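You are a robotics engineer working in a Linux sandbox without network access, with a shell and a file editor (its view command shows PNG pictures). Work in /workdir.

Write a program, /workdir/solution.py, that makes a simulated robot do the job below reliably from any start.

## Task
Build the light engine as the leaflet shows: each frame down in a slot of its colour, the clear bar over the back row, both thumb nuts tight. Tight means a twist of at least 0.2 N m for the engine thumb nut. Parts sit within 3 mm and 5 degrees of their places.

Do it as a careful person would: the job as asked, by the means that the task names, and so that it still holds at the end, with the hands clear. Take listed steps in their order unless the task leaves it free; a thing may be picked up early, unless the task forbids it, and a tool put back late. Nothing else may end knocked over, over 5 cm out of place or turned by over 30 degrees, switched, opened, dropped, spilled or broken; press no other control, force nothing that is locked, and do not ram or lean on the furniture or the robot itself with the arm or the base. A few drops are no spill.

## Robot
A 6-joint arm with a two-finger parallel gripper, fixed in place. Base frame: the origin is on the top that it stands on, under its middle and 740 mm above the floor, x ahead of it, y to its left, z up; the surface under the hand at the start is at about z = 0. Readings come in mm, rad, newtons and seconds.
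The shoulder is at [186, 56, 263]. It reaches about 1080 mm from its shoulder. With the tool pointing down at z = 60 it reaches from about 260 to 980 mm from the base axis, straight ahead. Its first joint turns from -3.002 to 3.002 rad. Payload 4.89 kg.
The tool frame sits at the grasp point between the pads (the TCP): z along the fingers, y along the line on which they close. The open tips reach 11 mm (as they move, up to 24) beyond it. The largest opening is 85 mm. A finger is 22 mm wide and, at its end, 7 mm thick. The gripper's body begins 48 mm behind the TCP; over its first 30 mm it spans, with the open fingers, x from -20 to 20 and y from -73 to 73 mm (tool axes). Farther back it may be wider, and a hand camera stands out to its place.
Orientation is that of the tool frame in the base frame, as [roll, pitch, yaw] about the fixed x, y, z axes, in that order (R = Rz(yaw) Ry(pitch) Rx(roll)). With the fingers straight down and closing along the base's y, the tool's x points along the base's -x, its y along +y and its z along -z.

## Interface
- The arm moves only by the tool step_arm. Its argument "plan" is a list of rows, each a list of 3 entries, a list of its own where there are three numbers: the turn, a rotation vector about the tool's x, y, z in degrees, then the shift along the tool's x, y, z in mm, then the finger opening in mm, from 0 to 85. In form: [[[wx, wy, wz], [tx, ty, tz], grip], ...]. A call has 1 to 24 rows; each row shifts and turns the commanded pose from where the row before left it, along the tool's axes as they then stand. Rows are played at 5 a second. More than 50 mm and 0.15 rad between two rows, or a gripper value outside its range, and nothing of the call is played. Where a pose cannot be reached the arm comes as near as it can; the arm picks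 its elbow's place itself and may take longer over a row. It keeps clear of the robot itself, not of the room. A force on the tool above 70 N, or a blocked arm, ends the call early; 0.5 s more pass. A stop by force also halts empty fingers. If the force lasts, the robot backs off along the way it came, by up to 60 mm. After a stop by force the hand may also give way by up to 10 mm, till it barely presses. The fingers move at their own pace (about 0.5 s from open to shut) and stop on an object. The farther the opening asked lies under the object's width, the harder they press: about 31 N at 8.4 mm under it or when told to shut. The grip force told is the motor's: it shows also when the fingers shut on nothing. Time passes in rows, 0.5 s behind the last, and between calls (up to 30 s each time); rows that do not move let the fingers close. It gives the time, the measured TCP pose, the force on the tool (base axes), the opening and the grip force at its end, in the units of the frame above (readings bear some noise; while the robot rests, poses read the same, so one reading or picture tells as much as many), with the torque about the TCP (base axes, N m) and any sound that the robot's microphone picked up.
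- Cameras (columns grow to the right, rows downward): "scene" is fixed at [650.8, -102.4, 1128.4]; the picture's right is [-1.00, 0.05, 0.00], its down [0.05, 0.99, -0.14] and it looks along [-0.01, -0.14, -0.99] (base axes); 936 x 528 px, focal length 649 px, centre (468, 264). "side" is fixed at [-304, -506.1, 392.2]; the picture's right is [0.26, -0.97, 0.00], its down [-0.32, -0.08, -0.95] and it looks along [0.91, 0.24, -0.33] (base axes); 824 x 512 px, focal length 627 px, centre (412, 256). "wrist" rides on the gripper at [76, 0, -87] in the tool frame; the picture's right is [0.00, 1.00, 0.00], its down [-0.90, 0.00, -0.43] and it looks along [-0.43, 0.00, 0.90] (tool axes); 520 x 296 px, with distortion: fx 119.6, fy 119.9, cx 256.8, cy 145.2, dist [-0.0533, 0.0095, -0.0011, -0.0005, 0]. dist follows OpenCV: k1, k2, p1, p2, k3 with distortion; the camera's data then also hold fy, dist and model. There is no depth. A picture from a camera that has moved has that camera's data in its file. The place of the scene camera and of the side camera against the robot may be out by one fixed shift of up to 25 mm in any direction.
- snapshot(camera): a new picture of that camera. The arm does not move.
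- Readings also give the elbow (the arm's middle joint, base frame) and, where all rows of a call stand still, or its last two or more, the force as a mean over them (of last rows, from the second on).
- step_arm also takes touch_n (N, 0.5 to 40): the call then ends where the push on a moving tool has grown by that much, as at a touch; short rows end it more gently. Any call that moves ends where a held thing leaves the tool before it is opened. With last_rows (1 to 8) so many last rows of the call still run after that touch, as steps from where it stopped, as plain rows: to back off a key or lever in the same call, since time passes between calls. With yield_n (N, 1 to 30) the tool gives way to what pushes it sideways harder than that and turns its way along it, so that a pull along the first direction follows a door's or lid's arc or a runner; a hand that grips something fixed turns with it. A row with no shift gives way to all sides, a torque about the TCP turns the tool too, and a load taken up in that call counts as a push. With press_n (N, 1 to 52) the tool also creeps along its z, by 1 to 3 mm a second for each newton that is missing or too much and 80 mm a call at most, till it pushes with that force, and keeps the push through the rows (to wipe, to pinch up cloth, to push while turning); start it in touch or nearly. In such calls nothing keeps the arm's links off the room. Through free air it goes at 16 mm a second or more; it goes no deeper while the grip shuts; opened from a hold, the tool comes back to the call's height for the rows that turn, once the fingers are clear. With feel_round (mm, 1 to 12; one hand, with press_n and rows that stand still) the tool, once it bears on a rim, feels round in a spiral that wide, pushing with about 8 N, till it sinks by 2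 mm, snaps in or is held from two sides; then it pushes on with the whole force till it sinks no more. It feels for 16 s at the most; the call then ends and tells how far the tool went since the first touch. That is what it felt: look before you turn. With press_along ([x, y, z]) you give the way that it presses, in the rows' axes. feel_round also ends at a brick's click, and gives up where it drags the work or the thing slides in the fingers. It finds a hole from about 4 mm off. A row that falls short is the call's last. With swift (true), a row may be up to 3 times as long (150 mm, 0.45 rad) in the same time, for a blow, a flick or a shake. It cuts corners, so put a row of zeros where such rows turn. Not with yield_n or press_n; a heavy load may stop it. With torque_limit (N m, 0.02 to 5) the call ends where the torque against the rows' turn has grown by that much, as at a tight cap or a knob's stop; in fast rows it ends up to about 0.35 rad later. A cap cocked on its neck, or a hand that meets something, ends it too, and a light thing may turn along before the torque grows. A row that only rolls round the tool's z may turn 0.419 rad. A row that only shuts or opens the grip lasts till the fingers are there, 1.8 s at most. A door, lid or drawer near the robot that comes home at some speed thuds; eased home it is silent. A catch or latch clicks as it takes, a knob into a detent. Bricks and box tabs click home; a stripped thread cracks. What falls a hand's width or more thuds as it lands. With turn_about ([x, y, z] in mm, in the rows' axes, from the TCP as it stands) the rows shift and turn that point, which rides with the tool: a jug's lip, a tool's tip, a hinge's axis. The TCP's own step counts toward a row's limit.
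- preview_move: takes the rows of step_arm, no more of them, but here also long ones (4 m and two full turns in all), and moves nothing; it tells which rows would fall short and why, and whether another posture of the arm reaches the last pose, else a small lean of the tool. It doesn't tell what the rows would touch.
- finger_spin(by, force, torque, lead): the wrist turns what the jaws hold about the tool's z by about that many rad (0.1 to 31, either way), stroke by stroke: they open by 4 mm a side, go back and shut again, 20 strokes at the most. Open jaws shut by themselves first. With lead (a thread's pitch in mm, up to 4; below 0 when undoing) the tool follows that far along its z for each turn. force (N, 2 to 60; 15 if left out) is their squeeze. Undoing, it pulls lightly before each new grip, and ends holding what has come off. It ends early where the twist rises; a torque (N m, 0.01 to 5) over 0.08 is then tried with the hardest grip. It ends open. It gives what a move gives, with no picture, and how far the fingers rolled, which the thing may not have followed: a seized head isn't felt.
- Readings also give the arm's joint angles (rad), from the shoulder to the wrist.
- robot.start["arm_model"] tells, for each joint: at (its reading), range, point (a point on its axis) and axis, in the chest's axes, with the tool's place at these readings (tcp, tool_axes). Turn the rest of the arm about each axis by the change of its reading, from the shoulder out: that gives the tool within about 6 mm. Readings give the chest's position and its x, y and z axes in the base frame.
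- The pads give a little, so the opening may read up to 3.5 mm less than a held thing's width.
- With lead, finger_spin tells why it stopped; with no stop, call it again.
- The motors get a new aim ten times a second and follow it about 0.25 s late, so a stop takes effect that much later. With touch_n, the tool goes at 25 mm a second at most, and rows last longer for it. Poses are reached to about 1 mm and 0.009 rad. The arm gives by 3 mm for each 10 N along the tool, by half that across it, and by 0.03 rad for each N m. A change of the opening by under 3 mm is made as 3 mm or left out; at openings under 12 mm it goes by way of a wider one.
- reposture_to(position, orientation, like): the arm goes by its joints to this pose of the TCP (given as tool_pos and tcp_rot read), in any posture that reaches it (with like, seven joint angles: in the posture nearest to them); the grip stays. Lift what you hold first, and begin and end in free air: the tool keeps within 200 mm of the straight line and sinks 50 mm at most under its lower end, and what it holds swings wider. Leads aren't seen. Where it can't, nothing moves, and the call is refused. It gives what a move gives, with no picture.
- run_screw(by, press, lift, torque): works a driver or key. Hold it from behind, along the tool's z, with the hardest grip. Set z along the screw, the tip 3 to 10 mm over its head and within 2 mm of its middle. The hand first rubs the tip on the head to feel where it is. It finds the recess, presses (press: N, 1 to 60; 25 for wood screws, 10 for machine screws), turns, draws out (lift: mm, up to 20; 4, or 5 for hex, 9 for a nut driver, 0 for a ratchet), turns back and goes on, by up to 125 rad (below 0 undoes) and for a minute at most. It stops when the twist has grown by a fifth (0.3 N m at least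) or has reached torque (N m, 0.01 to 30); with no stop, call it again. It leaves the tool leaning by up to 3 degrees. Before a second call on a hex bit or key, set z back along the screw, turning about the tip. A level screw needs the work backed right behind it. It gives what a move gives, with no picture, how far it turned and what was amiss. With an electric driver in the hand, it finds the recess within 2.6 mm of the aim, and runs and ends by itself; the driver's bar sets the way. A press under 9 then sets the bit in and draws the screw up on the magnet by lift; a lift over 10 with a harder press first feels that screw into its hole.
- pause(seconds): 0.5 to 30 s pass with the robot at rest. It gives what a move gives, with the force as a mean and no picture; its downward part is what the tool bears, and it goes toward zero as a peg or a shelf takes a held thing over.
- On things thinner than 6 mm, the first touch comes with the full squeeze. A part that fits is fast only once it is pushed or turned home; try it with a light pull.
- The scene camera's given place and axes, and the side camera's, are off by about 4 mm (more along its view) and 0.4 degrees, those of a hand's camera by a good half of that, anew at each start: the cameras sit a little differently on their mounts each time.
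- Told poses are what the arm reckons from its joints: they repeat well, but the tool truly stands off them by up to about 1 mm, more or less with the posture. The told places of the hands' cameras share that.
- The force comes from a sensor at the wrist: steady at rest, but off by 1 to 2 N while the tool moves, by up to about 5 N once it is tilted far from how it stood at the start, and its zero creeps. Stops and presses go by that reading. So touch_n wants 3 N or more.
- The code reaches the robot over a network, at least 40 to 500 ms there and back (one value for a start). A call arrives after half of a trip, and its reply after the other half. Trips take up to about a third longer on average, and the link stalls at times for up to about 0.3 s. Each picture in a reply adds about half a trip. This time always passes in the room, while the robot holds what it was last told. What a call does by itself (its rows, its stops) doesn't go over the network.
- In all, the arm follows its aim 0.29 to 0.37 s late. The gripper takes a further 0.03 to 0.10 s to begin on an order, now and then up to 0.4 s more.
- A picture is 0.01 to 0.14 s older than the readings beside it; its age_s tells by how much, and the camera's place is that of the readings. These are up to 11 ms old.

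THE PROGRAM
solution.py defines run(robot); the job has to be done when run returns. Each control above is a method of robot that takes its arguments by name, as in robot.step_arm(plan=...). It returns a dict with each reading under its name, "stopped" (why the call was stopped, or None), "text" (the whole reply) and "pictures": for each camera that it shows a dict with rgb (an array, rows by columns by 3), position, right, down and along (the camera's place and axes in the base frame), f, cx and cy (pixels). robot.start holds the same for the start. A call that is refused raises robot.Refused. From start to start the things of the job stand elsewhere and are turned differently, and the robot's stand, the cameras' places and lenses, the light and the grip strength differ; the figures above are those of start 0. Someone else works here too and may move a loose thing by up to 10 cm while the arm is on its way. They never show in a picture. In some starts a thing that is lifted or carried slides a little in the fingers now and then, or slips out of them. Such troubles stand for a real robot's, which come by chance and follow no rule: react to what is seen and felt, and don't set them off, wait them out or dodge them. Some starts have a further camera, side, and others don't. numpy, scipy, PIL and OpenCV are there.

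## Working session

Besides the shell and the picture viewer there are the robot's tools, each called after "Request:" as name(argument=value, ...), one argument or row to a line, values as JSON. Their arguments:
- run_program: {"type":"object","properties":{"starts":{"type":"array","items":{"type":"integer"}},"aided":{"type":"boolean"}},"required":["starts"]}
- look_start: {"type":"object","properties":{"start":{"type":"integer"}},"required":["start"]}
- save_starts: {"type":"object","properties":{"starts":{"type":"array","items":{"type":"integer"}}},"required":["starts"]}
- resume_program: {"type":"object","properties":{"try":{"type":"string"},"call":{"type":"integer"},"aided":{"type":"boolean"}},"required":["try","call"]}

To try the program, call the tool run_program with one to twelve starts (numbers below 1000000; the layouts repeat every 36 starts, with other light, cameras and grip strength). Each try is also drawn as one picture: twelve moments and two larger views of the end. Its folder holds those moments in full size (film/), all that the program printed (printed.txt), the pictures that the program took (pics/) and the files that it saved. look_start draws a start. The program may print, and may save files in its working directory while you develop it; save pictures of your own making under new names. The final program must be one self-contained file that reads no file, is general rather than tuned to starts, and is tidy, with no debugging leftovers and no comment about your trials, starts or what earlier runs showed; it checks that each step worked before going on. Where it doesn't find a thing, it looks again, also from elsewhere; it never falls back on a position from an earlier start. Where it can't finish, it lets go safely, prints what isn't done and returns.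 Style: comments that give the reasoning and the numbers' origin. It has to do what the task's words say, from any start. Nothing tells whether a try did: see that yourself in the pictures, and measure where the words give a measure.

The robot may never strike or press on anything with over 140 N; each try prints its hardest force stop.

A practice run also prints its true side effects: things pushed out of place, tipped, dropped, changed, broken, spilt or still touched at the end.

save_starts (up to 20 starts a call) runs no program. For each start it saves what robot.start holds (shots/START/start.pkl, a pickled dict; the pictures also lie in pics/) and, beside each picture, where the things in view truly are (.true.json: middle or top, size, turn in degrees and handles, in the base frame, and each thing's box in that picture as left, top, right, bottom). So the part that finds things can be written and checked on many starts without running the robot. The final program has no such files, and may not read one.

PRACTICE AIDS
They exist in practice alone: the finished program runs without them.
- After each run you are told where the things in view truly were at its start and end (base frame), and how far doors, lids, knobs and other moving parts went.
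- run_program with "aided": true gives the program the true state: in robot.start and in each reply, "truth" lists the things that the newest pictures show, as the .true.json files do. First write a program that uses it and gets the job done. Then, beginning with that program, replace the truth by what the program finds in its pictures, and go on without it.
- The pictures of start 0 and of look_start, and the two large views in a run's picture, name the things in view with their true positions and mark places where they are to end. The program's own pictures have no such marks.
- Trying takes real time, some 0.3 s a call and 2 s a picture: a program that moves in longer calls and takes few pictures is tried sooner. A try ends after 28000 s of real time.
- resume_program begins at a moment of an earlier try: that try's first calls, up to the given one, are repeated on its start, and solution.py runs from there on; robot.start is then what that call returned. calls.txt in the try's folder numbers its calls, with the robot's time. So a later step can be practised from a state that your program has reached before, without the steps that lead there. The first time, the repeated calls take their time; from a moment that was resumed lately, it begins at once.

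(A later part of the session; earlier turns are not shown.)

```bash
cd /workdir && cat src/sight.py
```

```text
from world import *

# ---------------------------------------------------------------------------------------------
# Finding things in pictures.
# ---------------------------------------------------------------------------------------------

# Colours as they look once a picture is balanced so that the table has its own.
PAINT = {name: np.array(rgb, np.float32) for name, rgb in {
    'table': (150, 175, 152), 'plate': (140, 140, 146), 'deck': (98, 98, 101), 'label': (185, 185, 178),
    'guide': (28, 29, 28), 'stud': (120, 120, 120), 'red': (135, 55, 52), 'green': (62, 110, 68), 'blue': (52, 72, 122),
    'brown': (88, 73, 64), 'yellow': (215, 185, 78), 'purple': (120, 88, 160), 'orange': (205, 118, 66),
    'teal': (70, 148, 143), 'pink': (186, 128, 142), 'white': (187, 192, 181)}.items()}
TABLE = PAINT['table']
FRAME_COLOURS = tuple(sorted({colour for colour, *_ in SLOTS}))


def whole(view):
    return 0, 0, view.w, view.h


def ground(view, z=0.0):
    """Where the ray of each pixel meets the height z; far away for rays that don't point down."""
    x, y = view.rays(1)
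    d = np.dstack([x, y, np.ones_like(x)]) @ view.T[:3, :3].T
    return view.T[:3, 3] + d * ((z - view.T[2, 3]) / np.minimum(d[..., 2:], -1e-3))


def off_colour(image, colour, dim, bright):
    """How far pixels are from a colour that may be lit more or less brightly."""
    light = (image * colour).sum(-1) / np.maximum((colour * colour).sum(-1), 1.0)
    return np.linalg.norm(image - np.clip(light, dim, bright)[..., None] * colour, axis=-1)


def balance(view, world):
    """Evens out colour cast, exposure and uneven light, by the table's colour round each pixel, and
    adds the bare table that shows to what is known of its extent."""
    floor = ground(view)
    bare = world.near_engine(floor) & (view.valid > 0) & (render(view, world.bodies(), whole(view), 1)[0] == 0)
    soft = blur(view.rgb, 0.7)
    tone = np.median(soft[bare], axis=0)
    weight = (bare & (off_colour(soft, tone, 0.75, 1.3) < 8)).astype(np.float32)
    local = (smooth(soft * weight[..., None], 24) + 0.01 * tone) / (smooth(weight, 24)[..., None] + 0.01)
    view.rgb = view.rgb * TABLE / local
    world.widen_bench(floor[cv2.erode(weight, np.ones((9, 9), np.uint8)) > 0])
    view.bench = world.on_bench(floor)


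def strange(view, bodies):
    """For each pixel, from 0 to 1: it shows something that is neither the table nor one of the bodies."""
    label, depth, faces, _ = render(view, bodies, whole(view), 1)
    image, weight = blur(view.rgb, 0.6), view.valid + 1e-3
    for _ in range(2):
        sums = np.stack([np.bincount(label.ravel(), (image[..., c] * weight).ravel(), len(faces)) for c in range(3)], 1)
        colours = (sums / (np.bincount(label.ravel(), weight.ravel(), len(faces))[:, None] + 1e-6)).astype(np.float32)
        colours[0] = TABLE
        weight = view.valid / (1 + ((image - colours[label]) ** 2).sum(2) / 30 ** 2) + 1e-3
    # The table's hue is true to 2 levels and shadows take up to a quarter of its light; painted
    # and shiny things vary more.
    bare = cv2.erode((label == 0).astype(np.uint8), np.ones((3, 3), np.uint8)) > 0
    expected = blur(colours[label], 1.0)
    odd = np.where(bare, off_colour(image, expected, 0.72, 1.2) / 5 - 1, off_colour(image, expected, 0.65, 1.5) / 10 - 1.2)
    return np.clip(odd, 0, 1), label, depth


def likeness(view, paint):
    """For each pixel, from 0 to 1: its colour could be that paint's."""
    image = blur(view.rgb, 0.6)
    brass = np.clip((image[..., 0] - image[..., 2]) / (image[..., 0] + 20) * 6 - 1, 0, 1) * (image[..., 0] > 0.9 * image[..., 1])
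    black = np.clip((95 - image.max(2)) / 20, 0, 1)
    if paint in FRAME_COLOURS:
        # Faces that the lamps don't reach are darker and lack a white sheen of some 30 levels.
        off = np.minimum(off_colour(image, PAINT[paint], 0.6, 1.4), off_colour(image, PAINT[paint] - 30, 0.25, 1.3))
        return np.clip(2 - off / (5 + 0.035 * image.sum(2)), 0, 1)
    return {'brass': brass, 'black': black, 'flange': 1 - black}.get(paint, 1 - brass)


def telling(solids):
    """The solids whose look can be foretold, each with the name that likeness() knows its paint by."""
    named = [(s, s.paint.strip('.')) for s in solids]
    return [(s, name if name in FRAME_COLOURS + ('brass', 'black', 'flange') else 'grey')
            for s, name in named if name not in ('pane', 'label', 'hole', 'ribbon')]


class Evidence:
    """What a view shows beyond the known bodies. Unless the thing sought may lie anywhere, only the bare table counts."""

    def __init__(self, view, bodies, anywhere=False):
        self.view, self.known = view, {}
        self.odd, label, self.depth = strange(view, bodies)
        self.bare = cv2.erode((label == 0).astype(np.uint8), np.ones((3, 3), np.uint8)) > 0
        self.counts = view.valid * (view.bench | (label > 0) if anywhere else view.bench & self.bare)

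    def marks(self, paint):
        """+1 where a thing of that paint shows, -1 where it surely isn't, 0 where nothing can be told."""
        if paint not in self.known:
            like = likeness(self.view, paint)
            against = np.where(self.bare, 1 - self.odd * (1 + like) / 2, (1 - self.odd) * (1 - like))
            self.known[paint] = (self.odd * like - against) * self.counts
        return self.known[paint]

    def strike(self, T, solids):
        """A thing has been found here, so these pixels tell nothing more."""
        covered = (render(self.view, [(T, solids)], whole(self.view), 1)[0] > 0).astype(np.uint8)
        self.counts, self.known = self.counts * (1 - cv2.dilate(covered, np.ones((3, 3), np.uint8))), {}


class Silhouette:
    """Compares a shape's outline, paint by paint, with the evidence of one or more views."""

    def __init__(self, solids, evidence):
        solids, names = zip(*telling(solids))
        paints = sorted(set(names))
        shapes = [outline(s) for s in solids]
        self.points, self.ends = np.concatenate(shapes), np.cumsum([len(s) for s in shapes])[:-1]
        self.middles, self.codes = np.array([s.T[:3, 3] for s in solids]), [paints.index(n) + 1 for n in names]
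        self.centre = (self.points.min(0) + self.points.max(0)) / 2
        self.views = [e.view for e in evidence]
        self.marks = [np.array([np.max([e.marks(p) for p in paints], 0)] + [e.marks(p) for p in paints]) for e in evidence]

    def draw(self, T, margin):
        """For each view: which pixels the shape covers, and the marks there (outside it, those of any of its paints)."""
        for view, marks in zip(self.views, self.marks):
            uv = view.project(apply(T, self.points))
            x0, y0 = np.clip(uv.min(0) - margin, 0, (view.w - 1, view.h - 1)).astype(int)
            x1, y1 = np.clip(uv.max(0) + margin + 2, (x0 + 1, y0 + 1), (view.w, view.h)).astype(int)
            mask = np.zeros((y1 - y0, x1 - x0), np.uint8)
            shapes = np.split(np.round(8 * (uv - (x0, y0))).astype(np.int32), self.ends)
            for k in np.argsort(-np.linalg.norm(apply(T, self.middles) - view.T[:3, 3], axis=1)):
                cv2.fillConvexPoly(mask, cv2.convexHull(shapes[k]), self.codes[k], shift=3)
            yield mask > 0, np.choose(mask, marks[:, y0:y1, x0:x1])

    def gain(self, T):
        return sum(float(marks[inside].sum()) for inside, marks in self.draw(T, 0))

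    def share(self, T):
        """From 0 to 1: the outline is filled, and nothing is left over round it."""
        good = bad = 0.0
        for inside, marks in self.draw(T, 6):
            far, near = (cv2.dilate(inside.astype(np.uint8), np.ones((k, k), np.uint8)) for k in (11, 3))
            good += np.maximum(marks[inside], 0).sum()
            bad += (0.5 - np.minimum(marks[inside], 0.5)).sum() / 1.5 + np.maximum(marks[far > near], 0).sum()
        return good / (good + bad + 5)

    def climb(self, T, steps, rounds=3):
        """Moves T uphill by ever smaller steps: shifts (mm) along the base axes and turns (degrees) about them."""
        best, moves = self.gain(T), np.diag(steps)[np.flatnonzero(steps)]
        for _ in range(rounds):
            for _ in range(12):
                middle = apply(T, self.centre)
                tries = [pose(middle + d[:3], rot(np.radians(d[3:]))) @ pose(-middle) @ T for d in np.r_[moves, -moves]]
                gains = [self.gain(t) for t in tries]
                if max(gains) <= best:
                    break
                best, T = max(gains), tries[int(np.argmax(gains))]
            moves = moves / 2
        return T

    def patches(self, k=0):
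        """The marked patches of a view: (pixel at the middle, count of pixels)."""
        _, _, stats, middles = cv2.connectedComponentsWithStats((self.marks[k][0] > 0.3).astype(np.uint8))
        return [(m, s[cv2.CC_STAT_AREA]) for m, s in zip(middles[1:], stats[1:]) if s[cv2.CC_STAT_AREA] >= 20]

    def standing(self, pixel, yaws):
        """The upright pose on the table, near a pixel of the first view, whose outline fits best: (share, pose)."""
        middle = ray_point(self.views[0], pixel, self.centre[2])
        tries = sorted((pose(middle, rot_z(yaw)) @ pose(-self.centre) for yaw in yaws), key=self.gain)[-3:]
        step = max(4.0, np.ptp(self.points, axis=0).max() / 25)
        T = max((self.climb(T, (step, step, 0, 0, 0, 8)) for T in tries), key=self.gain)
        return self.share(T), T


def fit(views, others, solids, T, spread, pivot=None, softs=(1.5, 1, 0.5, 0, 0), margin=8):
    """Moves a body from T until its drawing matches the views. `spread` is how far it may be off (mm and
    degrees) along and about the axes of `pivot`. Gives the pose and the last Match of each view."""
    start = pose(T[:3, 3]) if pivot is None else pivot
    shape, P = placed(inv(start) @ T, solids), start
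    firm = np.diag(1 / (np.maximum(spread, 1e-3) * ([1.0] * 3 + [np.pi / 180] * 3)) ** 2)
    for soften in softs:
        H, g, matches = firm.copy(), -firm @ offset(start, P), []
        for view in views:
            window = view.window(P, shape, margin + 2 * soften)
            if min(window[2] - window[0], window[3] - window[1]) > 8:
                matches.append(Match(view, [(P, shape)] + others, window, 2 if soften > 1 else 3, soften))
                h, b = matches[-1].normal()
                H, g = H + h / 9, g + b / 9    # neighbouring pixels err alike, so about one in nine counts
        P = nudged(P, np.linalg.solve(H, g))
    return P @ inv(start) @ T, matches


def misfit(views, others, solids, poses, margin=4):
    """For each pose of a body, how much of the views is left unexplained, and on how many pixels it
    shows; all are judged on the same pixels. A pose of None leaves the body out."""
    results = np.zeros((len(poses), 2))
    for view in views:
        window = view.window(pose(), [s for T in poses if T is not None for s in placed(T, solids)], margin)
        if min(window[2] - window[0], window[3] - window[1]) > 8:
            for row, T in zip(results, poses):
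                match = Match(view, [(pose(), []) if T is None else (T, solids)] + others, window, 2)
                row += match.loss, match.pixels_of(0)
    return results


def presence(views, others, solids, T):
    """What a body explains in the views, for each of its pixels: 0.5 or more where it really is, and
    about 0 or less where it isn't."""
    (there, pixels), (gone, _) = misfit(views, others, solids, [T, None], 3)
    return (gone - there) / (pixels + 20)


def sample(view, X, image):
    uv = view.project(X).astype(np.float32)
    return cv2.remap(image, uv[..., 0], uv[..., 1], cv2.INTER_LINEAR)


def find_engine(view, around, reach, turns):
    """Correlates the engine's plan with the picture laid flat on the deck's height; gives (score, pose)."""
    step, half = 4.0, np.array([188, 112])
    X = np.dstack(np.meshgrid(*(np.arange(-h, h + 0.1, step / 3) for h in half), [0.0]))
    plan = np.tile(TABLE, X.shape[:2] + (1,))
    for s in sorted(engine_shape(), key=lambda s: s.T[2, 3] + s.half[2]):
        plan[np.all(np.abs(apply(inv(s.T), X)[..., :2]) < s.half[:2], axis=2)] = PAINT[s.paint.strip('.')]
    plan = blur(plan, 2)[::3, ::3]
    xs, ys = (np.arange(-h - reach, h + reach + 0.1, step) for h in half)
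    X, image, found = np.dstack(np.meshgrid(xs, ys, [DECK])), blur(view.rgb, 1.0), []
    image[view.valid == 0] = image.mean((0, 1))
    for turn in turns:
        T = around @ flat(0, 0, 0, turn)
        _, score, _, (i, j) = cv2.minMaxLoc(cv2.matchTemplate(sample(view, apply(T, X), image), plan, cv2.TM_CCOEFF_NORMED))
        found.append((score, T @ flat(xs[i] + half[0], ys[j] + half[1])))
    return max(found, key=lambda f: f[0])


def ray_point(view, pixel, z):
    x, y = (r[int(round(pixel[1])), int(round(pixel[0]))] for r in view.rays(1))
    d = view.T[:3, :3] @ (x, y, 1)
    return view.T[:3, 3] + d * (z - view.T[2, 3]) / min(d[2], -1e-3)


def spot(view, world, wanted, but=()):
    """Looks for things that stand upright on the bare table; the best match takes its patch, then the
    next best. Gives their poses. True matches share 0.7 or more of their outline with the marks."""
    evidence = Evidence(view, world.bodies(but))
    frames = [box('grey', (-18, 18), (P[1, 3] - 3, P[1, 3] + 3), (6, 46)) for P in POCKETS]    # a rack's load, of any colour
    found, tried, left = {}, {}, list(wanted)
    while left:
        offers = []
        for thing in {t.name: t for t in reversed(left)}.values():
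            solids = thing.solids + (frames if thing.name == 'rack' else [])
            shape = Silhouette(solids, [evidence])
            for pixel, count in shape.patches():
                key = (thing.name, count, *pixel)
                if key not in tried:
                    size = next(shape.draw(flat(*ray_point(view, pixel, 10)[:2]), 0))[0].sum()
                    if 0.3 * size < count < 25 * size:
                        tried[key] = shape.standing(pixel, range(0, {'nut': 1, 'lens': 360}.get(thing.name, 180), 15))
                if key in tried:
                    offers.append((*tried[key], thing, solids))
        share, T, thing, solids = max(offers, key=lambda offer: offer[0], default=(0, None, None, None))
        if share < 0.68:
            break
        found[thing] = T
        left.remove(thing)
        evidence.strike(T, solids)
    return found


def find_leaflet(view, world):
    """The leaflet stands on the table behind the engine; None if it doesn't show there."""
    shape = Silhouette(world.leaflet.solids, [Evidence(view, world.bodies([world.leaflet]))])
    tries = [world.engine.T @ flat(x, y, 0, yaw) for x in range(-200, 201, 50) for y in range(110, 300, 40) for yaw in (-15, 0, 15)]
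    T = shape.climb(max(tries, key=shape.gain), (24, 24, 0, 0, 0, 6), 5)
    inside, marks = next(shape.draw(T, 0))
    return T if (marks[inside] > 0).sum() > 0.6 * (marks[inside] != 0).sum() + 200 else None


def top_colour(matches, paint):
    """The mean colour that Matches found on their first body's top faces of one paint."""
    faces = [(m.area[k], m.colours[k]) for m in matches for k, face in enumerate(m.faces) if face == (0, paint, 2)]
    return sum((area * colour for area, colour in faces), np.zeros(3)) / (sum(area for area, _ in faces) + 1e-6)


def colour_miss(colour, name):
    """How far a colour is from a paint, for its brightness."""
    return off_colour(colour, PAINT[name], 0.55, 1.45) / (20 + np.linalg.norm(colour))


def label_side(view, T):
    """Along which way of the fan's y its label faces: -1 or 1, or 0 if the view shows neither hub well.
    The label reads about 130 and the bare hub about 15."""
    eye = apply(inv(T), view.T[:3, 3]) - (0, 0, 20)
    side = np.sign(eye[1])
    hub = apply(T, [[(x, 6 * side, 20 + z) for x in (-3, 0, 3)] for z in (-3, 0, 3)])
    if abs(eye[1]) < 0.3 * np.linalg.norm(eye) or sample(view, hub, view.valid).min() < 1:
        return 0
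    return side if sample(view, hub, view.rgb).mean() > 60 else -side


def rod(a, b, radius):
    z = (b - a) / np.linalg.norm(b - a)
    x = np.cross(z, np.eye(3)[np.argmin(np.abs(z))])
    x /= np.linalg.norm(x)
    size = (2 * radius, 2 * radius, np.linalg.norm(b - a) + 1.6 * radius)
    return Solid('arm.', pose((a + b) / 2, np.c_[x, np.cross(z, x), z]), size, True)


def leave_out(view, bodies, grow):
    """From now on the pixels that show these bodies don't count, nor `grow` pixels round them."""
    hidden = (render(view, bodies, whole(view), 1)[0] > 0).astype(np.uint8)
    view.valid = view.valid * (1 - cv2.dilate(hidden, cv2.getStructuringElement(cv2.MORPH_ELLIPSE, (2 * grow + 1,) * 2)))
```

```bash
cd /workdir && cat src/vision.py; cat dev.py; cat tl.py; cat mkres.py; cat u12.py; cat tb.py
```

```text
"""Builds the light engine: the prism, 14 frames, the fan and the lens, then the clear bar and two thumb nuts.

Every thing is modelled by a few boxes and discs. Its pose is found by drawing the model into a camera's
picture and moving it until the two agree. The engine, which is bolted down, also serves to calibrate the
cameras. Each part is then moved by the same cycle: choose a grip that has room at both ends, look from
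just above, take it, look at it over its seat, lower it by touch, let go, and look whether it is down.
A part that falls is sought, stood upright on the bare table if need be, and taken again.

Lengths are in mm. Poses are 4 x 4 matrices, in the base frame unless another is named.
"""
import contextlib
import functools
import itertools

import cv2
import numpy as np
from scipy.optimize import least_squares, linear_sum_assignment
from scipy.spatial import ConvexHull
from scipy.spatial.transform import Rotation


# ---------------------------------------------------------------------------------------------
# Poses and solids.
# ---------------------------------------------------------------------------------------------

def rot(vector):
    return cv2.Rodrigues(np.asarray(vector, float))[0]


def rot_z(degrees):
    return rot([0, 0, np.radians(degrees)])


def pose(p=(0, 0, 0), R=None):
    T = np.eye(4)
    T[:3, 3] = p
    if R is not None:
        T[:3, :3] = R
    return T


def flat(x, y, z=0.0, yaw=0.0):
    """An upright pose, turned by yaw degrees."""
    return pose((x, y, z), rot_z(yaw))


def lifted(T, dz):
    return pose((0, 0, dz)) @ T


def inv(T):
    return pose(-T[:3, :3].T @ T[:3, 3], T[:3, :3].T)


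def apply(T, X):
    return np.asarray(X, float) @ T[:3, :3].T + T[:3, 3]


def yaw_of(T):
    return np.degrees(np.arctan2(T[1, 0], T[0, 0]))


def nudged(T, d):
    """T shifted by d[:3] and turned by the rotation vector d[3:], in its own axes."""
    return T @ pose(d[:3], rot(d[3:]))


def offset(A, B):
    """The nudge that takes A to B."""
    D = inv(A) @ B
    return np.r_[D[:3, 3], Rotation.from_matrix(D[:3, :3]).as_rotvec()]


class Solid:
    """A box, or a disc about its z, with its middle at T."""

    def __init__(self, paint, T, size, round_=False):
        self.paint, self.T, self.half, self.round = paint, T, np.array(size, float) / 2, round_


def box(paint, x, y, z):
    """x, y and z are each (from, to)."""
    lo, hi = np.array([x, y, z], float).T
    return Solid(paint, pose((lo + hi) / 2), np.abs(hi - lo))


def disc(paint, x, y, z, diameter):
    return Solid(paint, pose((x, y, (z[0] + z[1]) / 2)), (diameter, diameter, z[1] - z[0]), True)


def placed(T, solids):
    return [Solid(s.paint, T @ s.T, 2 * s.half, s.round) for s in solids]


# A wide lens bends straight edges, so a box's extent in a picture is taken from the middles of its edges too.
HULL = np.array([[x, y, z] for x in (-1, 0, 1) for y in (-1, 0, 1) for z in (-1, 0, 1)], float)
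CORNERS = HULL[np.all(HULL != 0, axis=1)]
RIMS = np.array([[np.cos(a), np.sin(a), z] for a in np.arange(12) * np.pi / 6 for z in (-1, 1)])


def outline(solid):
    """The points whose convex hull is the solid."""
    return apply(solid.T, (RIMS if solid.round else CORNERS) * solid.half)


# ---------------------------------------------------------------------------------------------
# Drawing models, and comparing the drawing with a picture.
# ---------------------------------------------------------------------------------------------

class View:
    """A picture with its camera's pose T and lens; `valid` weighs its pixels."""
    _rays = {}

    def __init__(self, picture):
        self.rgb = picture['rgb'].astype(np.float32)
        self.h, self.w = self.rgb.shape[:2]
        axes = np.array([picture[k] for k in ('right', 'down', 'along')], float).T
        self.T = pose(picture['position'], Rotation.from_matrix(axes).as_matrix())
        self.f = np.array([picture['f'], picture.get('fy', picture['f'])], float)
        self.c = np.array([picture['cx'], picture['cy']], float)
        self.dist = np.array(picture.get('dist', np.zeros(5)), float)
        self.valid = np.ones((self.h, self.w), np.float32)

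    def pixels(self, C):
        """Where points in the camera's frame show. The lens formula is cut off well outside the picture."""
        z = np.maximum(C[..., 2], 1.0)
        x, y = C[..., 0] / z, C[..., 1] / z
        k1, k2, p1, p2, k3 = self.dist
        r2 = np.minimum(x * x + y * y, 9.0)
        k = 1 + r2 * (k1 + r2 * (k2 + r2 * k3))
        return np.stack([x * k + 2 * p1 * x * y + p2 * (r2 + 2 * x * x),
                         y * k + 2 * p2 * x * y + p1 * (r2 + 2 * y * y)], -1) * self.f + self.c

    def project(self, X):
        return self.pixels(apply(inv(self.T), X))

    def rays(self, fine):
        """The slopes (x / z, y / z) of fine x fine rays through each pixel, found by inverting the lens step by step."""
        key = (self.w, self.h, fine, *self.f, *self.c, *self.dist)
        if key not in View._rays:
            u, v = np.meshgrid((np.arange(self.w * fine) + 0.5) / fine - 0.5,
                               (np.arange(self.h * fine) + 0.5) / fine - 0.5)
            x, y = (u - self.c[0]) / self.f[0], (v - self.c[1]) / self.f[1]
            if self.dist.any():
                for _ in range(25):
                    miss = (np.dstack([u, v]) - self.pixels(np.dstack([x, y, np.ones_like(x)]))) / self.f
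                    x, y = x + 0.8 * miss[..., 0], y + 0.8 * miss[..., 1]
            View._rays[key] = (x.astype(np.float32), y.astype(np.float32))
        return View._rays[key]

    def window(self, T, solids, margin):
        """The pixels (left, top, right, bottom) round a body."""
        X = np.concatenate([apply(T @ s.T, HULL * s.half) for s in solids])
        uv = self.project(X)
        lo = np.clip(np.floor(uv.min(0) - margin), 0, [self.w, self.h]).astype(int)
        hi = np.clip(np.ceil(uv.max(0) + margin + 1), 0, [self.w, self.h]).astype(int)
        return lo[0], lo[1], hi[0], hi[1]


def cast(solid, origin, d):
    """Rays origin + t d in a solid's frame: the t at which they enter it, whether they do, and the axis of that face."""
    hx, hy, hz = solid.half.astype(np.float32)
    with np.errstate(divide='ignore', invalid='ignore'):
        def slab(k, h):
            a, b = (-h - origin[k]) / d[k], (h - origin[k]) / d[k]
            return np.minimum(a, b), np.maximum(a, b)
        z_in, z_out = slab(2, hz)
        if solid.round:
            a = d[0] * d[0] + d[1] * d[1]
            side = origin[0] * d[1] - origin[1] * d[0]
            mid = -(origin[0] * d[0] + origin[1] * d[1]) / a
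            reach = np.sqrt(hx * hx * a - side * side) / a
            near, far = np.maximum(mid - reach, z_in), np.minimum(mid + reach, z_out)
            face = np.where(z_in >= near, 2, 0)
        else:
            (x_in, x_out), (y_in, y_out) = slab(0, hx), slab(1, hy)
            near = np.maximum(np.maximum(x_in, y_in), z_in)
            far = np.minimum(np.minimum(x_out, y_out), z_out)
            face = np.where(z_in >= near, 2, np.where(y_in >= near, 1, 0))
        return near, (near < far) & (near > 0), face


def render(view, bodies, window, fine):
    """Draws bodies, each (pose, solids), with fine x fine rays for each pixel of a window. Gives for each
    ray the number of the face that it meets and its depth, the faces as (body, paint, side), and the rays.
    Where a face is seen through something clear, it counts as a face of that."""
    x0, y0, x1, y1 = window
    rx, ry = (r[y0 * fine:y1 * fine, x0 * fine:x1 * fine] for r in view.rays(fine))
    depth, label = np.full(rx.shape, 1e5, np.float32), np.zeros(rx.shape, np.int32)
    faces, shown, to_camera = {(-1, 'table', 2): 0}, [], inv(view.T)
    for number, (T, solids) in enumerate(bodies):
        if solids:
            poses = to_camera @ T @ np.array([s.T for s in solids])
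            hulls = (HULL * np.array([s.half for s in solids])[:, None]) @ poses[:, :3, :3].transpose(0, 2, 1) + poses[:, None, :3, 3]
            uv = (view.pixels(hulls) + 0.5 - [x0, y0]) * fine
            lo, hi = (np.clip(edge, 0, rx.shape[::-1]).astype(int) for edge in (uv.min(1) - fine, uv.max(1) + fine + 1))
            shown += [(number, solids[k], poses[k], np.s_[lo[k, 1]:hi[k, 1], lo[k, 0]:hi[k, 0]])
                      for k in np.flatnonzero(np.all(lo < hi, axis=1) & (hulls[..., 2].max(1) > 1))]
    for number, s, M, part in sorted(shown, key=lambda item: item[1].paint == 'clear'):
        R = M[:3, :3].astype(np.float32)
        d = [R[0, k] * rx[part] + R[1, k] * ry[part] + R[2, k] for k in range(3)]
        near, hit, side = cast(s, (-M[:3, :3].T @ M[:3, 3]).astype(np.float32), d)
        hit &= near < depth[part]
        if hit.any():
            sides = (0, 0, 2) if s.paint.endswith('.') else (0, 1, 2)
            sides, side = np.unique(label[part][hit], return_inverse=True) if s.paint == 'clear' else (sides, side[hit])
            label[part][hit] = np.array([faces.setdefault((number, s.paint, k), len(faces)) for k in sides])[side]
            np.copyto(depth[part], near, where=hit)
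    return label, depth, list(faces), (rx, ry)


def blur(image, sigma):
    return cv2.GaussianBlur(image, (0, 0), sigma, borderType=cv2.BORDER_REPLICATE)


def smooth(image, cell):
    """A quick, wide blur."""
    h, w = image.shape[:2]
    small = cv2.resize(image, (max(1, w // cell), max(1, h // cell)), interpolation=cv2.INTER_AREA)
    return cv2.resize(blur(small, 1.0), (w, h), interpolation=cv2.INTER_LINEAR)


class Match:
    """How well a drawing of bodies explains a window of a view. Light and colours differ, so each face is
    given the colour that suits the picture best, and only the places of the edges are judged. `soften`
    blurs both sides, so that edges draw each other from farther off; `sharp` is the camera's own blur in pixels."""

    def __init__(self, view, bodies, window, fine=3, soften=0.0, sharp=0.9):
        self.view, self.bodies, self.window, self.fine = view, bodies, window, fine
        x0, y0, x1, y1 = window
        h, w = y1 - y0, x1 - x0
        self.label, self.depth, self.faces, self.rays = render(view, bodies, window, fine)
        self.sigma = float(np.hypot(sharp, soften))
        self.image = view.rgb[y0:y1, x0:x1]
        valid = view.valid[y0:y1, x0:x1]
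        if soften:
            self.image, valid = blur(self.image, soften), np.clip(5 * blur(valid, soften) - 4, 0, 1)
        self.cell = (np.arange(h * fine)[:, None] // fine) * w + np.arange(w * fine) // fine
        n = len(self.faces)
        cover = np.bincount((self.label * (h * w) + self.cell).ravel(), minlength=n * h * w)
        cover = cover.astype(np.float32).reshape(n, h, w) / fine ** 2
        cover = np.array([blur(c, self.sigma) for c in cover])
        A, I = cover.reshape(n, -1), self.image.reshape(-1, 3)
        self.area = A @ valid.ravel()
        # The faces' colours by least squares; the second round discounts highlights and things that aren't modelled.
        weight = valid
        for _ in range(2):
            Aw = A * weight.ravel()
            mean = Aw @ I / (Aw.sum(1)[:, None] + 1e-6)
            self.colours = np.linalg.solve(Aw @ A.T + 0.3 * np.eye(n), Aw @ I + 0.3 * mean).astype(np.float32)
            miss = self.image - (A.T @ self.colours).reshape(h, w, 3)
            weight = valid / (1 + (miss ** 2).sum(2) / 60 ** 2)
        # Shadows make the colour of a large face drift, which is taken from its inside, away from the edges.
        self.shade = {}
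        cell = int(4 + 5 * soften)
        for k in np.flatnonzero(self.area > 6 * cell ** 2):
            inner = (cover[k] ** 4 * weight)[..., None]
            self.shade[k] = smooth(inner * miss, cell) / (smooth(inner, cell)[..., None] + 0.02)
        for k, shade in self.shade.items():
            miss = miss - cover[k][..., None] * shade
        # Grain stays under 15 levels; far larger misses are something else than a misplaced edge, and weigh less.
        self.miss = miss
        self.weight = valid / (1 + blur((miss ** 2).sum(2), 1.0) / 30 ** 2)
        self.loss = float((valid * np.log1p((miss ** 2).sum(2) / 15 ** 2)).sum())

    def pixels_of(self, body):
        return sum(area for area, face in zip(self.area, self.faces) if face[0] == body)

    def slopes(self, body):
        """How the drawing changes with each of the six nudges of a body: an edge moves with the nearer
        of its two faces, and trades one's colour for the other's."""
        h, w = self.weight.shape
        owner, veiled = np.array([f[0] for f in self.faces]), np.array([f[1] == 'clear' for f in self.faces])[self.label]
        M, out = inv(self.view.T) @ self.bodies[body][0], np.zeros((6, 3, h * w), np.float32)
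        for axis, (one, two) in enumerate(((np.s_[:, :-1], np.s_[:, 1:]), (np.s_[:-1], np.s_[1:]))):
            edge = (self.label[one] != self.label[two]) & ~(veiled[one] & veiled[two])
            a, b = self.label[one][edge], self.label[two][edge]
            first = self.depth[one][edge] < self.depth[two][edge]
            front = owner[np.where(first, a, b)]
            z = np.minimum(self.depth[one][edge], self.depth[two][edge])
            C = np.stack([self.rays[0][one][edge] * z, self.rays[1][one][edge] * z, z], 1).astype(float)
            cells = self.cell[one][edge], self.cell[two][edge]
            jump = self.colours[b] - self.colours[a]
            for k, shade in self.shade.items():
                jump += ((b == k) * 1.0 - (a == k))[:, None] * shade.reshape(-1, 3)[cells[0]]
            base = self.view.pixels(C)[:, axis]
            grad = np.stack([self.view.pixels(C + 0.01 * M[:3, k])[:, axis] - base for k in range(3)], 1) / 0.01
            flow = np.c_[grad, np.cross(apply(inv(M), C), grad)] * (front == body)[:, None]
            for k in range(6):
                for c in range(3):
                    value = -flow[:, k] * jump[:, c] / (2 * self.fine)
                    out[k, c] += np.bincount(cells[0], value, h * w) + np.bincount(cells[1], value, h * w)
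        return blur(np.ascontiguousarray(out.reshape(18, h, w).transpose(1, 2, 0)), self.sigma).reshape(h, w, 6, 3)

    def normal(self, body=0):
        """The normal equations for the nudge of a body that lessens the miss most."""
        J = self.slopes(body).transpose(0, 1, 3, 2).reshape(-1, 6).astype(float)
        Jw = J * np.repeat(self.weight.ravel(), 3)[:, None] / 30 ** 2
        return Jw.T @ J, Jw.T @ self.miss.ravel()
# ---- development only: tracing and saved pictures ----
import pickle, time as _time, os as _os
np.set_printoptions(suppress=True, precision=1, linewidth=220)
_N = [0]
_LOG = open('log.txt', 'w')
def _say(*a):
    print(*a, file=_LOG, flush=True)
def _p(T):
    if T is None: return 'None'
    return '(%.1f %.1f %.1f y%.1f u%.1f)' % (*T[:3, 3], yaw_of(T), np.degrees(np.arccos(np.clip(T[2, 2], -1, 1))))
def _fmt(x):
    if isinstance(x, np.ndarray) and x.shape == (4, 4): return _p(x)
    if isinstance(x, np.ndarray) and x.size < 10: return str(x)
    if isinstance(x, Thing): return '<%s %s>' % (x.name, _p(x.T))
    if isinstance(x, Kind): return x.name
    if isinstance(x, Move): return 'Move(w%.0f %s o%.0f -> %s o%.0f %s)' % (x.width, _p(x.pick.T), x.pick.opening, _p(x.place.T), x.place.opening, 'engine' if x.target[2, 3] > 11 and x.target[2, 2] > .99 else 'table')
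    if isinstance(x, (list, tuple)): return '[' + ' '.join(_fmt(y) for y in x[:16]) + ']'
    if isinstance(x, dict): return '{' + ' '.join('%s:%s' % (_fmt(k), _fmt(v)) for k, v in x.items()) + '}'
    if isinstance(x, (float, np.floating)): return '%.2f' % x
    if isinstance(x, (bool, int, str, np.bool_, type(None))): return str(x)
    return type(x).__name__
_D = [0]
def _trace(owner, name):
    f = owner[name] if isinstance(owner, dict) else getattr(owner, name)
    def g(*a, **k):
        _say('  ' * _D[0] + '>', name, ' '.join(_fmt(x) for x in a if not isinstance(x, (Rig, World, Planner))))
        _D[0] += 1; t = _time.process_time()
        try: r = f(*a, **k)
        finally: _D[0] -= 1
        _say('  ' * _D[0] + '<', name, _fmt(r), '[%.1fs]' % (_time.process_time() - t))
        return r
    if isinstance(owner, dict): owner[name] = g
    else: setattr(owner, name, g)
class _Spy:
    def __init__(s, robot): s._r = robot; s.start = robot.start; s.Refused = robot.Refused; s.n = 0
    def __getattr__(s, name):
        f = getattr(s._r, name)
        def g(**k):
            s.n += 1
            r = f(**k); s.last = r
            if name == 'preview_move':
                if 'would fall short' in r: _say('  ' * _D[0] + '#%d preview' % s.n, r['text'][:170].replace('\n', ' '))
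                return r
            if name != 'snapshot':
                extra = ','.join('%s%s' % (a[:2], b) for a, b in k.items() if a not in ('plan', 'press_along'))
                _say('  ' * _D[0] + '#%d %s %s rows%d t%.0f' % (s.n, name[:4], extra or '', len(k.get('plan', [])), r['time']), _p(tool_pose(r)), 'F', np.array(r['ft_force']), 'w%.1f' % r['width'],
                     ('STOP ' + r['stopped'].replace('stopped in row', '').replace('the force on the tool changed', 'TOUCH')[:40]) if r['stopped'] else '', r.get('fingers rolled', ''), r.get('sound', '') or r.get('sounds', ''), r['text'][:260].replace('\n', ' ') if 'feel_round' in k else '')
            return r
        return g
def state_of(job):
    w = job.world
    return dict(engine=w.engine.T, leaflet=w.leaflet.T, racks=[r.T for r in w.racks], bench=w.bench, mount=job.mount, scene=job.scene,
                parts=[{**{k: v for k, v in p.__dict__.items() if k not in ('kind', 'solids', 'rack', 'seat')}, 'rack': w.racks.index(p.rack) if p.rack else None} for p in w.parts],
                held=w.parts.index(job.held) if job.held else None, G=job.G, T=job.arm.T, width=job.arm.width, opening=job.arm.opening)
_view = Rig.view
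def _view_saved(self, camera='wrist'):
    v = _view(self, camera); _N[0] += 1
    pickle.dump(dict(picture=dict(self.robot.last['pictures'][camera]), camera=camera, state=state_of(self), call=self.robot.n), open('view%03d.pkl' % _N[0], 'wb'))
    _say('  ' * _D[0] + '#%d VIEW %d %s' % (self.robot.n, _N[0], camera))
    return v
Rig.view = _view_saved
for _c in (Survey, Job):
    for _n, _f in list(vars(_c).items()):
        if callable(_f) and _n not in ('descend', 'retreat', '__init__', 'ways_on', 'sweep', 'unplaced', 'note', 'settle_rack', 'align', 'build'): _trace(_c, _n)
def _note(name, f, args):
    def g(*a, **k):
        r = f(*a, **k)
        if r is not None and not (isinstance(r, dict) and not r): _say('  ' * _D[0] + '=', name, *[_fmt(a[i]) for i in args], _fmt(r))
        return r
    return g
spot = _note('spot', spot, ()); presence = _note('presence', presence, (3,)); label_side = _note('label', label_side, ()); top_colour = _note('colour', top_colour, ())
Volume.peaks = _note('peaks', Volume.peaks, ())
_route = Planner.route
def _route2(self, A, B, *a):
    r = _route(self, A, B, *a)
    if r is None: _say('  ' * _D[0] + '= NOROUTE', _p(A), _p(B))
    return r
Planner.route = _route2
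_aim = Job.aim
def _aim2(self, move, *a):
    r = _aim(self, move, *a); target = move.target
    if r is None: return r
    _say('  ' * _D[0] + '= aim-nominal', (r - target @ self.G)[:3, 3], np.degrees(Rotation.from_matrix(r[:3, :3] @ (target @ self.G)[:3, :3].T).as_rotvec()))
    return r
Job.aim = _aim2
_sl = Survey.settle_leaflet
def _sl2(self, views):
    _sl(self, views); _say('= leaflet', _p(self.world.leaflet.T))
Survey.settle_leaflet = _sl2
_run = run
def run(robot):
    pickle.dump({k: v for k, v in robot.start.items() if k not in ('pictures', 'truth')}, open('start.pkl', 'wb'))
    _run(_Spy(robot))
def run(robot):
    pickle.dump({k: v for k, v in robot.start.items() if k not in ('pictures', 'truth')}, open('start.pkl', 'wb'))
    j=Job(_Spy(robot));w=j.world
    scene=j.find_engine_in_scene();j.align(scene);views=j.calibrate();j.align(scene);j.settle_leaflet(views+[scene]);j.note(scene);j.view('scene')
    B=w.leaflet.T@pose(R=rot([np.radians(60),0,0]));j.arm.grip(60)
    for x,back,s in ((0,80,1),(100,80,1),(100,80,-1),(0,80,-1),(0,160,-1),(0,160,1)):
        T=B@pose((x,306+back,0),np.array([[s,0,0],[0,0,-1],[0,s,0.]]))
        _say('GO',x,back,s,j.travel(T));j.view()
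    j.view('scene')
    for x in (0,150):
        T=hand(apply(w.leaflet.T,(x,-30,230)),yaw_of(w.leaflet.T)-90,-35);_say('GO front',j.travel(T));j.view()
    j.view('scene')
# mkres.py RUN.START VIEW tail.py : a build that goes on from a saved view's state
import sys,pickle,base64,os
r,n,tail=sys.argv[1:4]
d='runs/%03d_start%s'%(int(r.split('.')[0]),r.split('.')[1])
v=pickle.load(open(d+'/view%03d.pkl'%int(n),'rb'));st=pickle.load(open(d+'/start.pkl','rb'))
open('res.py','w').write('''import base64
_ST,_START=pickle.loads(base64.b64decode(%r))
def resumed(robot):
    spy=_Spy(robot);spy.start={**_START,**{k:v for k,v in robot.start.items() if v is not None}}
    j=Job(spy);w=j.world;st=_ST
    w.engine.T=st['engine'];w.leaflet.T=st['leaflet'];w.bench=st['bench'];j.mount=st['mount'];j.scene=st['scene']
    for r,T in zip(w.racks,st['racks']): r.T=T
    for p,d in zip(w.parts,st['parts']):
        p.__dict__.update(d);p.rack=None if d['rack'] is None else w.racks[d['rack']]
    j.held=None if st['held'] is None else w.parts[st['held']];j.G=st['G'];j.arm.T=st['T'];j.arm.width=st['width'];j.arm.opening=st['opening']
    if j.held: j.arm.load=st['width']
    return j
'''%base64.b64encode(pickle.dumps((v['state'],st))))
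os.system('python3 mk.py dev.py res.py '+tail);print('call',v['call'])
from dl import *
ims=[];j=None
for n in range(6,17):
    j,v=load('36.18',n,j);lf=j.world.leaflet
    im=draw(v,[(lf.T,lf.solids)],2 if v.w<600 else 1);im=cv2.resize(im,(624,352),interpolation=cv2.INTER_AREA);cv2.putText(im,str(n),(5,22),0,.8,(0,0,255),2);ims.append(im)
mont(ims,'v/a.png',3,1)
def run(robot):
    j=resumed(robot);arm=j.arm;bar=j.held;seat=j.world.engine.T@bar.seat
    above=arm.T.copy();target=min((seat@S for S in HALF_TURN),key=lambda T:np.linalg.norm(offset(T@j.G,above)[3:]))
    st=Stance(target@j.G,28,0);move=Move(j.G,14,st,st);move.above=above
    for x,y,yaw in [(0,0,0),(0,0,.4),(0,0,-.4),(0,1.2,.45),(0,-1.2,.45),(0,1.2,-.45),(0,-1.2,-.45),(1.5,0,.5),(-1.5,0,-.5),(0,0,.8),(0,0,-.8),(2,2,0),(-2,-2,0),(0,2,.7),(0,-2,.7),(0,0,0)]:
        j.travel(above);g=j.aim(move,True,True);n=j.aim(move,False,True)
        g=pose(g[:3,3]+(x,y,0),rot_z(yaw)@g[:3,:3])
        _say('TRY',x,y,yaw);ok=j.enter(g,bar.kind.entry);_say('RES',ok,_p(arm.T))
        arm.shift((0,0,above[2,3]-arm.T[2,3]),5)
    j.insert(move)
```

```bash
cd /workdir && export OMP_NUM_THREADS=1 OPENBLAS_NUM_THREADS=1 && python3 u12.py && cat dl.py && cat u10.py && cat runs/036_start18/log.txt | cut -c1-200 | tail -70; ls shots | tr '\n' ' '
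```

```text
import sys,glob,pickle,time; sys.path.insert(0,'/workdir/src')
from job import *
from mont import mont
cv2.setNumThreads(1)
np.set_printoptions(suppress=True,precision=2,linewidth=200)
DEG=np.array([1,1,1,57.3,57.3,57.3])
def rundir(r): return glob.glob('/workdir/runs/%03d_*'%r)[0] if isinstance(r,int) else '/workdir/runs/%03d_start%s'%(int(r.split('.')[0]),r.split('.')[1])
class Fake:
    def snapshot(s,camera): return {'pictures':{camera:s.picture}}
def restore(j,st):
    w=j.world;w.engine.T=st['engine'];w.leaflet.T=st['leaflet'];w.bench=st['bench'];j.mount=st['mount'];j.scene=st['scene'] if 'scene' in st else st['fixed'].get('scene')
    for r,T in zip(w.racks,st['racks']): r.T=T
    for p,d in zip(w.parts,st['parts']):
        p.__dict__.update(d);p.rack=None if d['rack'] is None else w.racks[d['rack']]
    j.held=None if st['held'] is None else w.parts[st['held']];j.G=st['G'];j.arm.T=st['T'];j.arm.width=st['width'];j.arm.opening=st['opening']
def raw(r,n): return pickle.load(open(rundir(r)+'/view%03d.pkl'%n,'rb'))
def load(r,n,j=None):
    d=raw(r,n)
    if j is None:
        f=Fake();f.start=pickle.load(open(rundir(r)+'/start.pkl','rb'));j=Job(f)
    restore(j,d['state']);j.robot.picture=d['picture']
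    return j,j.view(d['camera'])
def P(T): return 'None' if T is None else '(%.1f %.1f %.1f y%.1f u%.1f)' % (*T[:3, 3], yaw_of(T), np.degrees(np.arccos(np.clip(T[2, 2], -1, 1))))
def draw(v,bodies,k=3,win=None,edges=True):
    win=win or whole(v);x0,y0,x1,y1=win
    im=cv2.resize(np.clip(v.rgb[y0:y1,x0:x1],0,255).astype(np.uint8),None,fx=k,fy=k,interpolation=cv2.INTER_CUBIC)
    if edges:
        lab=render(v,bodies,win,k)[0];e=np.zeros(lab.shape,bool);e[1:]|=lab[1:]!=lab[:-1];e[:,1:]|=lab[:,1:]!=lab[:,:-1]
        im[e]=(im[e]*0.4+np.array((255,0,255))*0.6)
        m=cv2.resize(v.valid[y0:y1,x0:x1],None,fx=k,fy=k,interpolation=cv2.INTER_NEAREST)==0;im[m]=im[m]//2+np.array((0,0,60),np.uint8)
    return im[:,:,::-1].copy()
from dl import *
import re
def survey_views(r):
    log=open(rundir(r)+'/log.txt').read();head=log[:log.index('< calibrate')]
    ns=[(int(n),c) for n,c in re.findall(r'VIEW (\d+) (\w+)',head)]
    last=ns[-1][0];st=raw(r,last+1)['state'];j=None;vs=[]
    for n,c in [x for x in ns if x[1]=='scene'][-1:]+[x for x in ns if x[1]=='wrist']:
        d=raw(r,n);d['state'].update(mount=st['mount'],scene=st['scene'],engine=st['engine'],leaflet=st['leaflet'],bench=st['bench'])
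        if j is None: j,_=load(r,n)
        restore(j,d['state']);j.robot.picture=d['picture'];vs.append(j.view(c))
    return j,vs,st
if __name__=='__main__':
  for r in sys.argv[1:]:
    j,vs,st=survey_views(r);w=j.world;lf=w.leaflet
    if lf.T is None: print(r,'none');continue
    for v in vs: balance(v,w)
    A=find_leaflet(vs[0],w);o=w.bodies([lf]);t=time.time()
    B=Silhouette(lf.solids,[Evidence(v,o) for v in vs]).climb(A,(16,16,0,0,0,4),5)
    C=fit(vs,o,lf.solids,B,(5,5,0,0,0,2),softs=(2,1.5,1,0.5))[0]
    print(r,'old',P(st['leaflet']),'scene',P(A),'climb',P(B),'fit',P(C),'d%.0f'%Boxes([(C,lf.solids)]).distances(j.kin.base[None]).min(),'%.1fs'%(time.time()-t),flush=True)
> find_engine_in_scene 
  #1 VIEW 1 scene
< find_engine_in_scene View [1.3s]
> calibrate 
  #3 step  rows11 t7 (492.9 -281.4 191.3 y180.0 u179.9) F [ 0.3 -0.4  0.3] w85.0    
  #4 step  rows2 t8 (492.3 -281.5 129.7 y180.0 u179.9) F [ 0.  -0.4  0.3] w85.0    
  #5 VIEW 2 wrist
  #7 step  rows12 t12 (492.3 -281.5 129.6 y89.8 u179.9) F [-0.4  0.   0.6] w85.0    
  #8 VIEW 3 wrist
  #10 step  rows23 t18 (492.6 -281.5 129.3 y-89.6 u179.8) F [ 0.  -0.5  0.6] w85.0    
  #11 VIEW 4 wrist
  #13 step  rows24 t25 (492.5 -281.8 129.6 y79.7 u179.9) F [-0.3 -0.4 -0.1] w85.0    
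  #14 step  rows10 t28 (492.6 -281.8 129.4 y-0.3 u179.7) F [-0.4  0.   0. ] w85.0    
  #15 VIEW 5 wrist
< calibrate [View View View View] [6.7s]
> settle_leaflet [View View View View View]
< settle_leaflet None [1.0s]
= leaflet (433.9 -130.1 -0.0 y2.0 u0.0)
= spot {<rack None>:(758.8 -268.9 0.0 y-2.0 u0.0) <nut None>:(223.7 -470.5 0.0 y-30.0 u0.0) <nut None>:(113.1 -405.2 0.0 y-12.0 u0.0) <fan None>:(861.8 -414.8 0.0 y152.0 u0.0) <prism None>:(191.0 -299
#16 VIEW 6 scene
#17 step  rows1 t38 (492.7 -281.8 129.4 y-0.2 u179.8) F [-0.1  0.1  0.2] w60.1    
= NOROUTE (492.7 -281.8 129.4 y-0.2 u179.8) (427.2 62.8 334.3 y2.0 u150.0)
GO 0 80 1 False
#18 VIEW 7 wrist
= NOROUTE (492.7 -281.8 129.4 y-0.2 u179.8) (527.1 66.3 334.3 y2.0 u150.0)
GO 100 80 1 False
#19 VIEW 8 wrist
#21 step  rows3 t69 (492.7 -282.9 229.5 y-0.2 u179.7) F [ 0.  -0.5 -0.7] w60.1    
#22 step  rows23 t74 (527.5 66.7 333.1 y-178.0 u149.9) F [ 0.3 -1.3  1.1] w60.1    
GO 100 80 -1 True
#23 VIEW 9 wrist
#25 step  rows3 t76 (426.4 62.2 334.9 y-178.0 u149.9) F [ 0.3 -0.8  1.3] w60.1    
GO 0 80 -1 True
#26 VIEW 10 wrist
#28 step  rows2 t78 (426.3 103.1 403.4 y-178.0 u150.3) F [-0.1 -0.9  1.1] w60.1    
GO 0 160 -1 True
#29 VIEW 11 wrist
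#31 step  rows23 t84 (426.4 103.2 403.5 y2.1 u150.1) F [-0.2 -0.5  0.8] w60.1    
GO 0 160 1 True
#32 VIEW 12 wrist
#33 VIEW 13 scene
#35 step  rows15 t89 (435.3 -161.4 230.8 y-87.8 u145.2) F [ 0.2  0.7 -1.8] w60.1    
GO front True
#36 VIEW 14 wrist
#38 step  rows4 t91 (584.7 -154.7 229.9 y-88.1 u145.3) F [-0.7 -0.2 -1.7] w60.1    
GO front True
#39 VIEW 15 wrist
#40 VIEW 16 scene
0 1 10 11 12 13 14 15 16 17 18 19 2 20 21 22 23 24 25 26 27 28 29 3 30 31 32 33 34 35 36 37 38 40 5 6 7 8 9 
```

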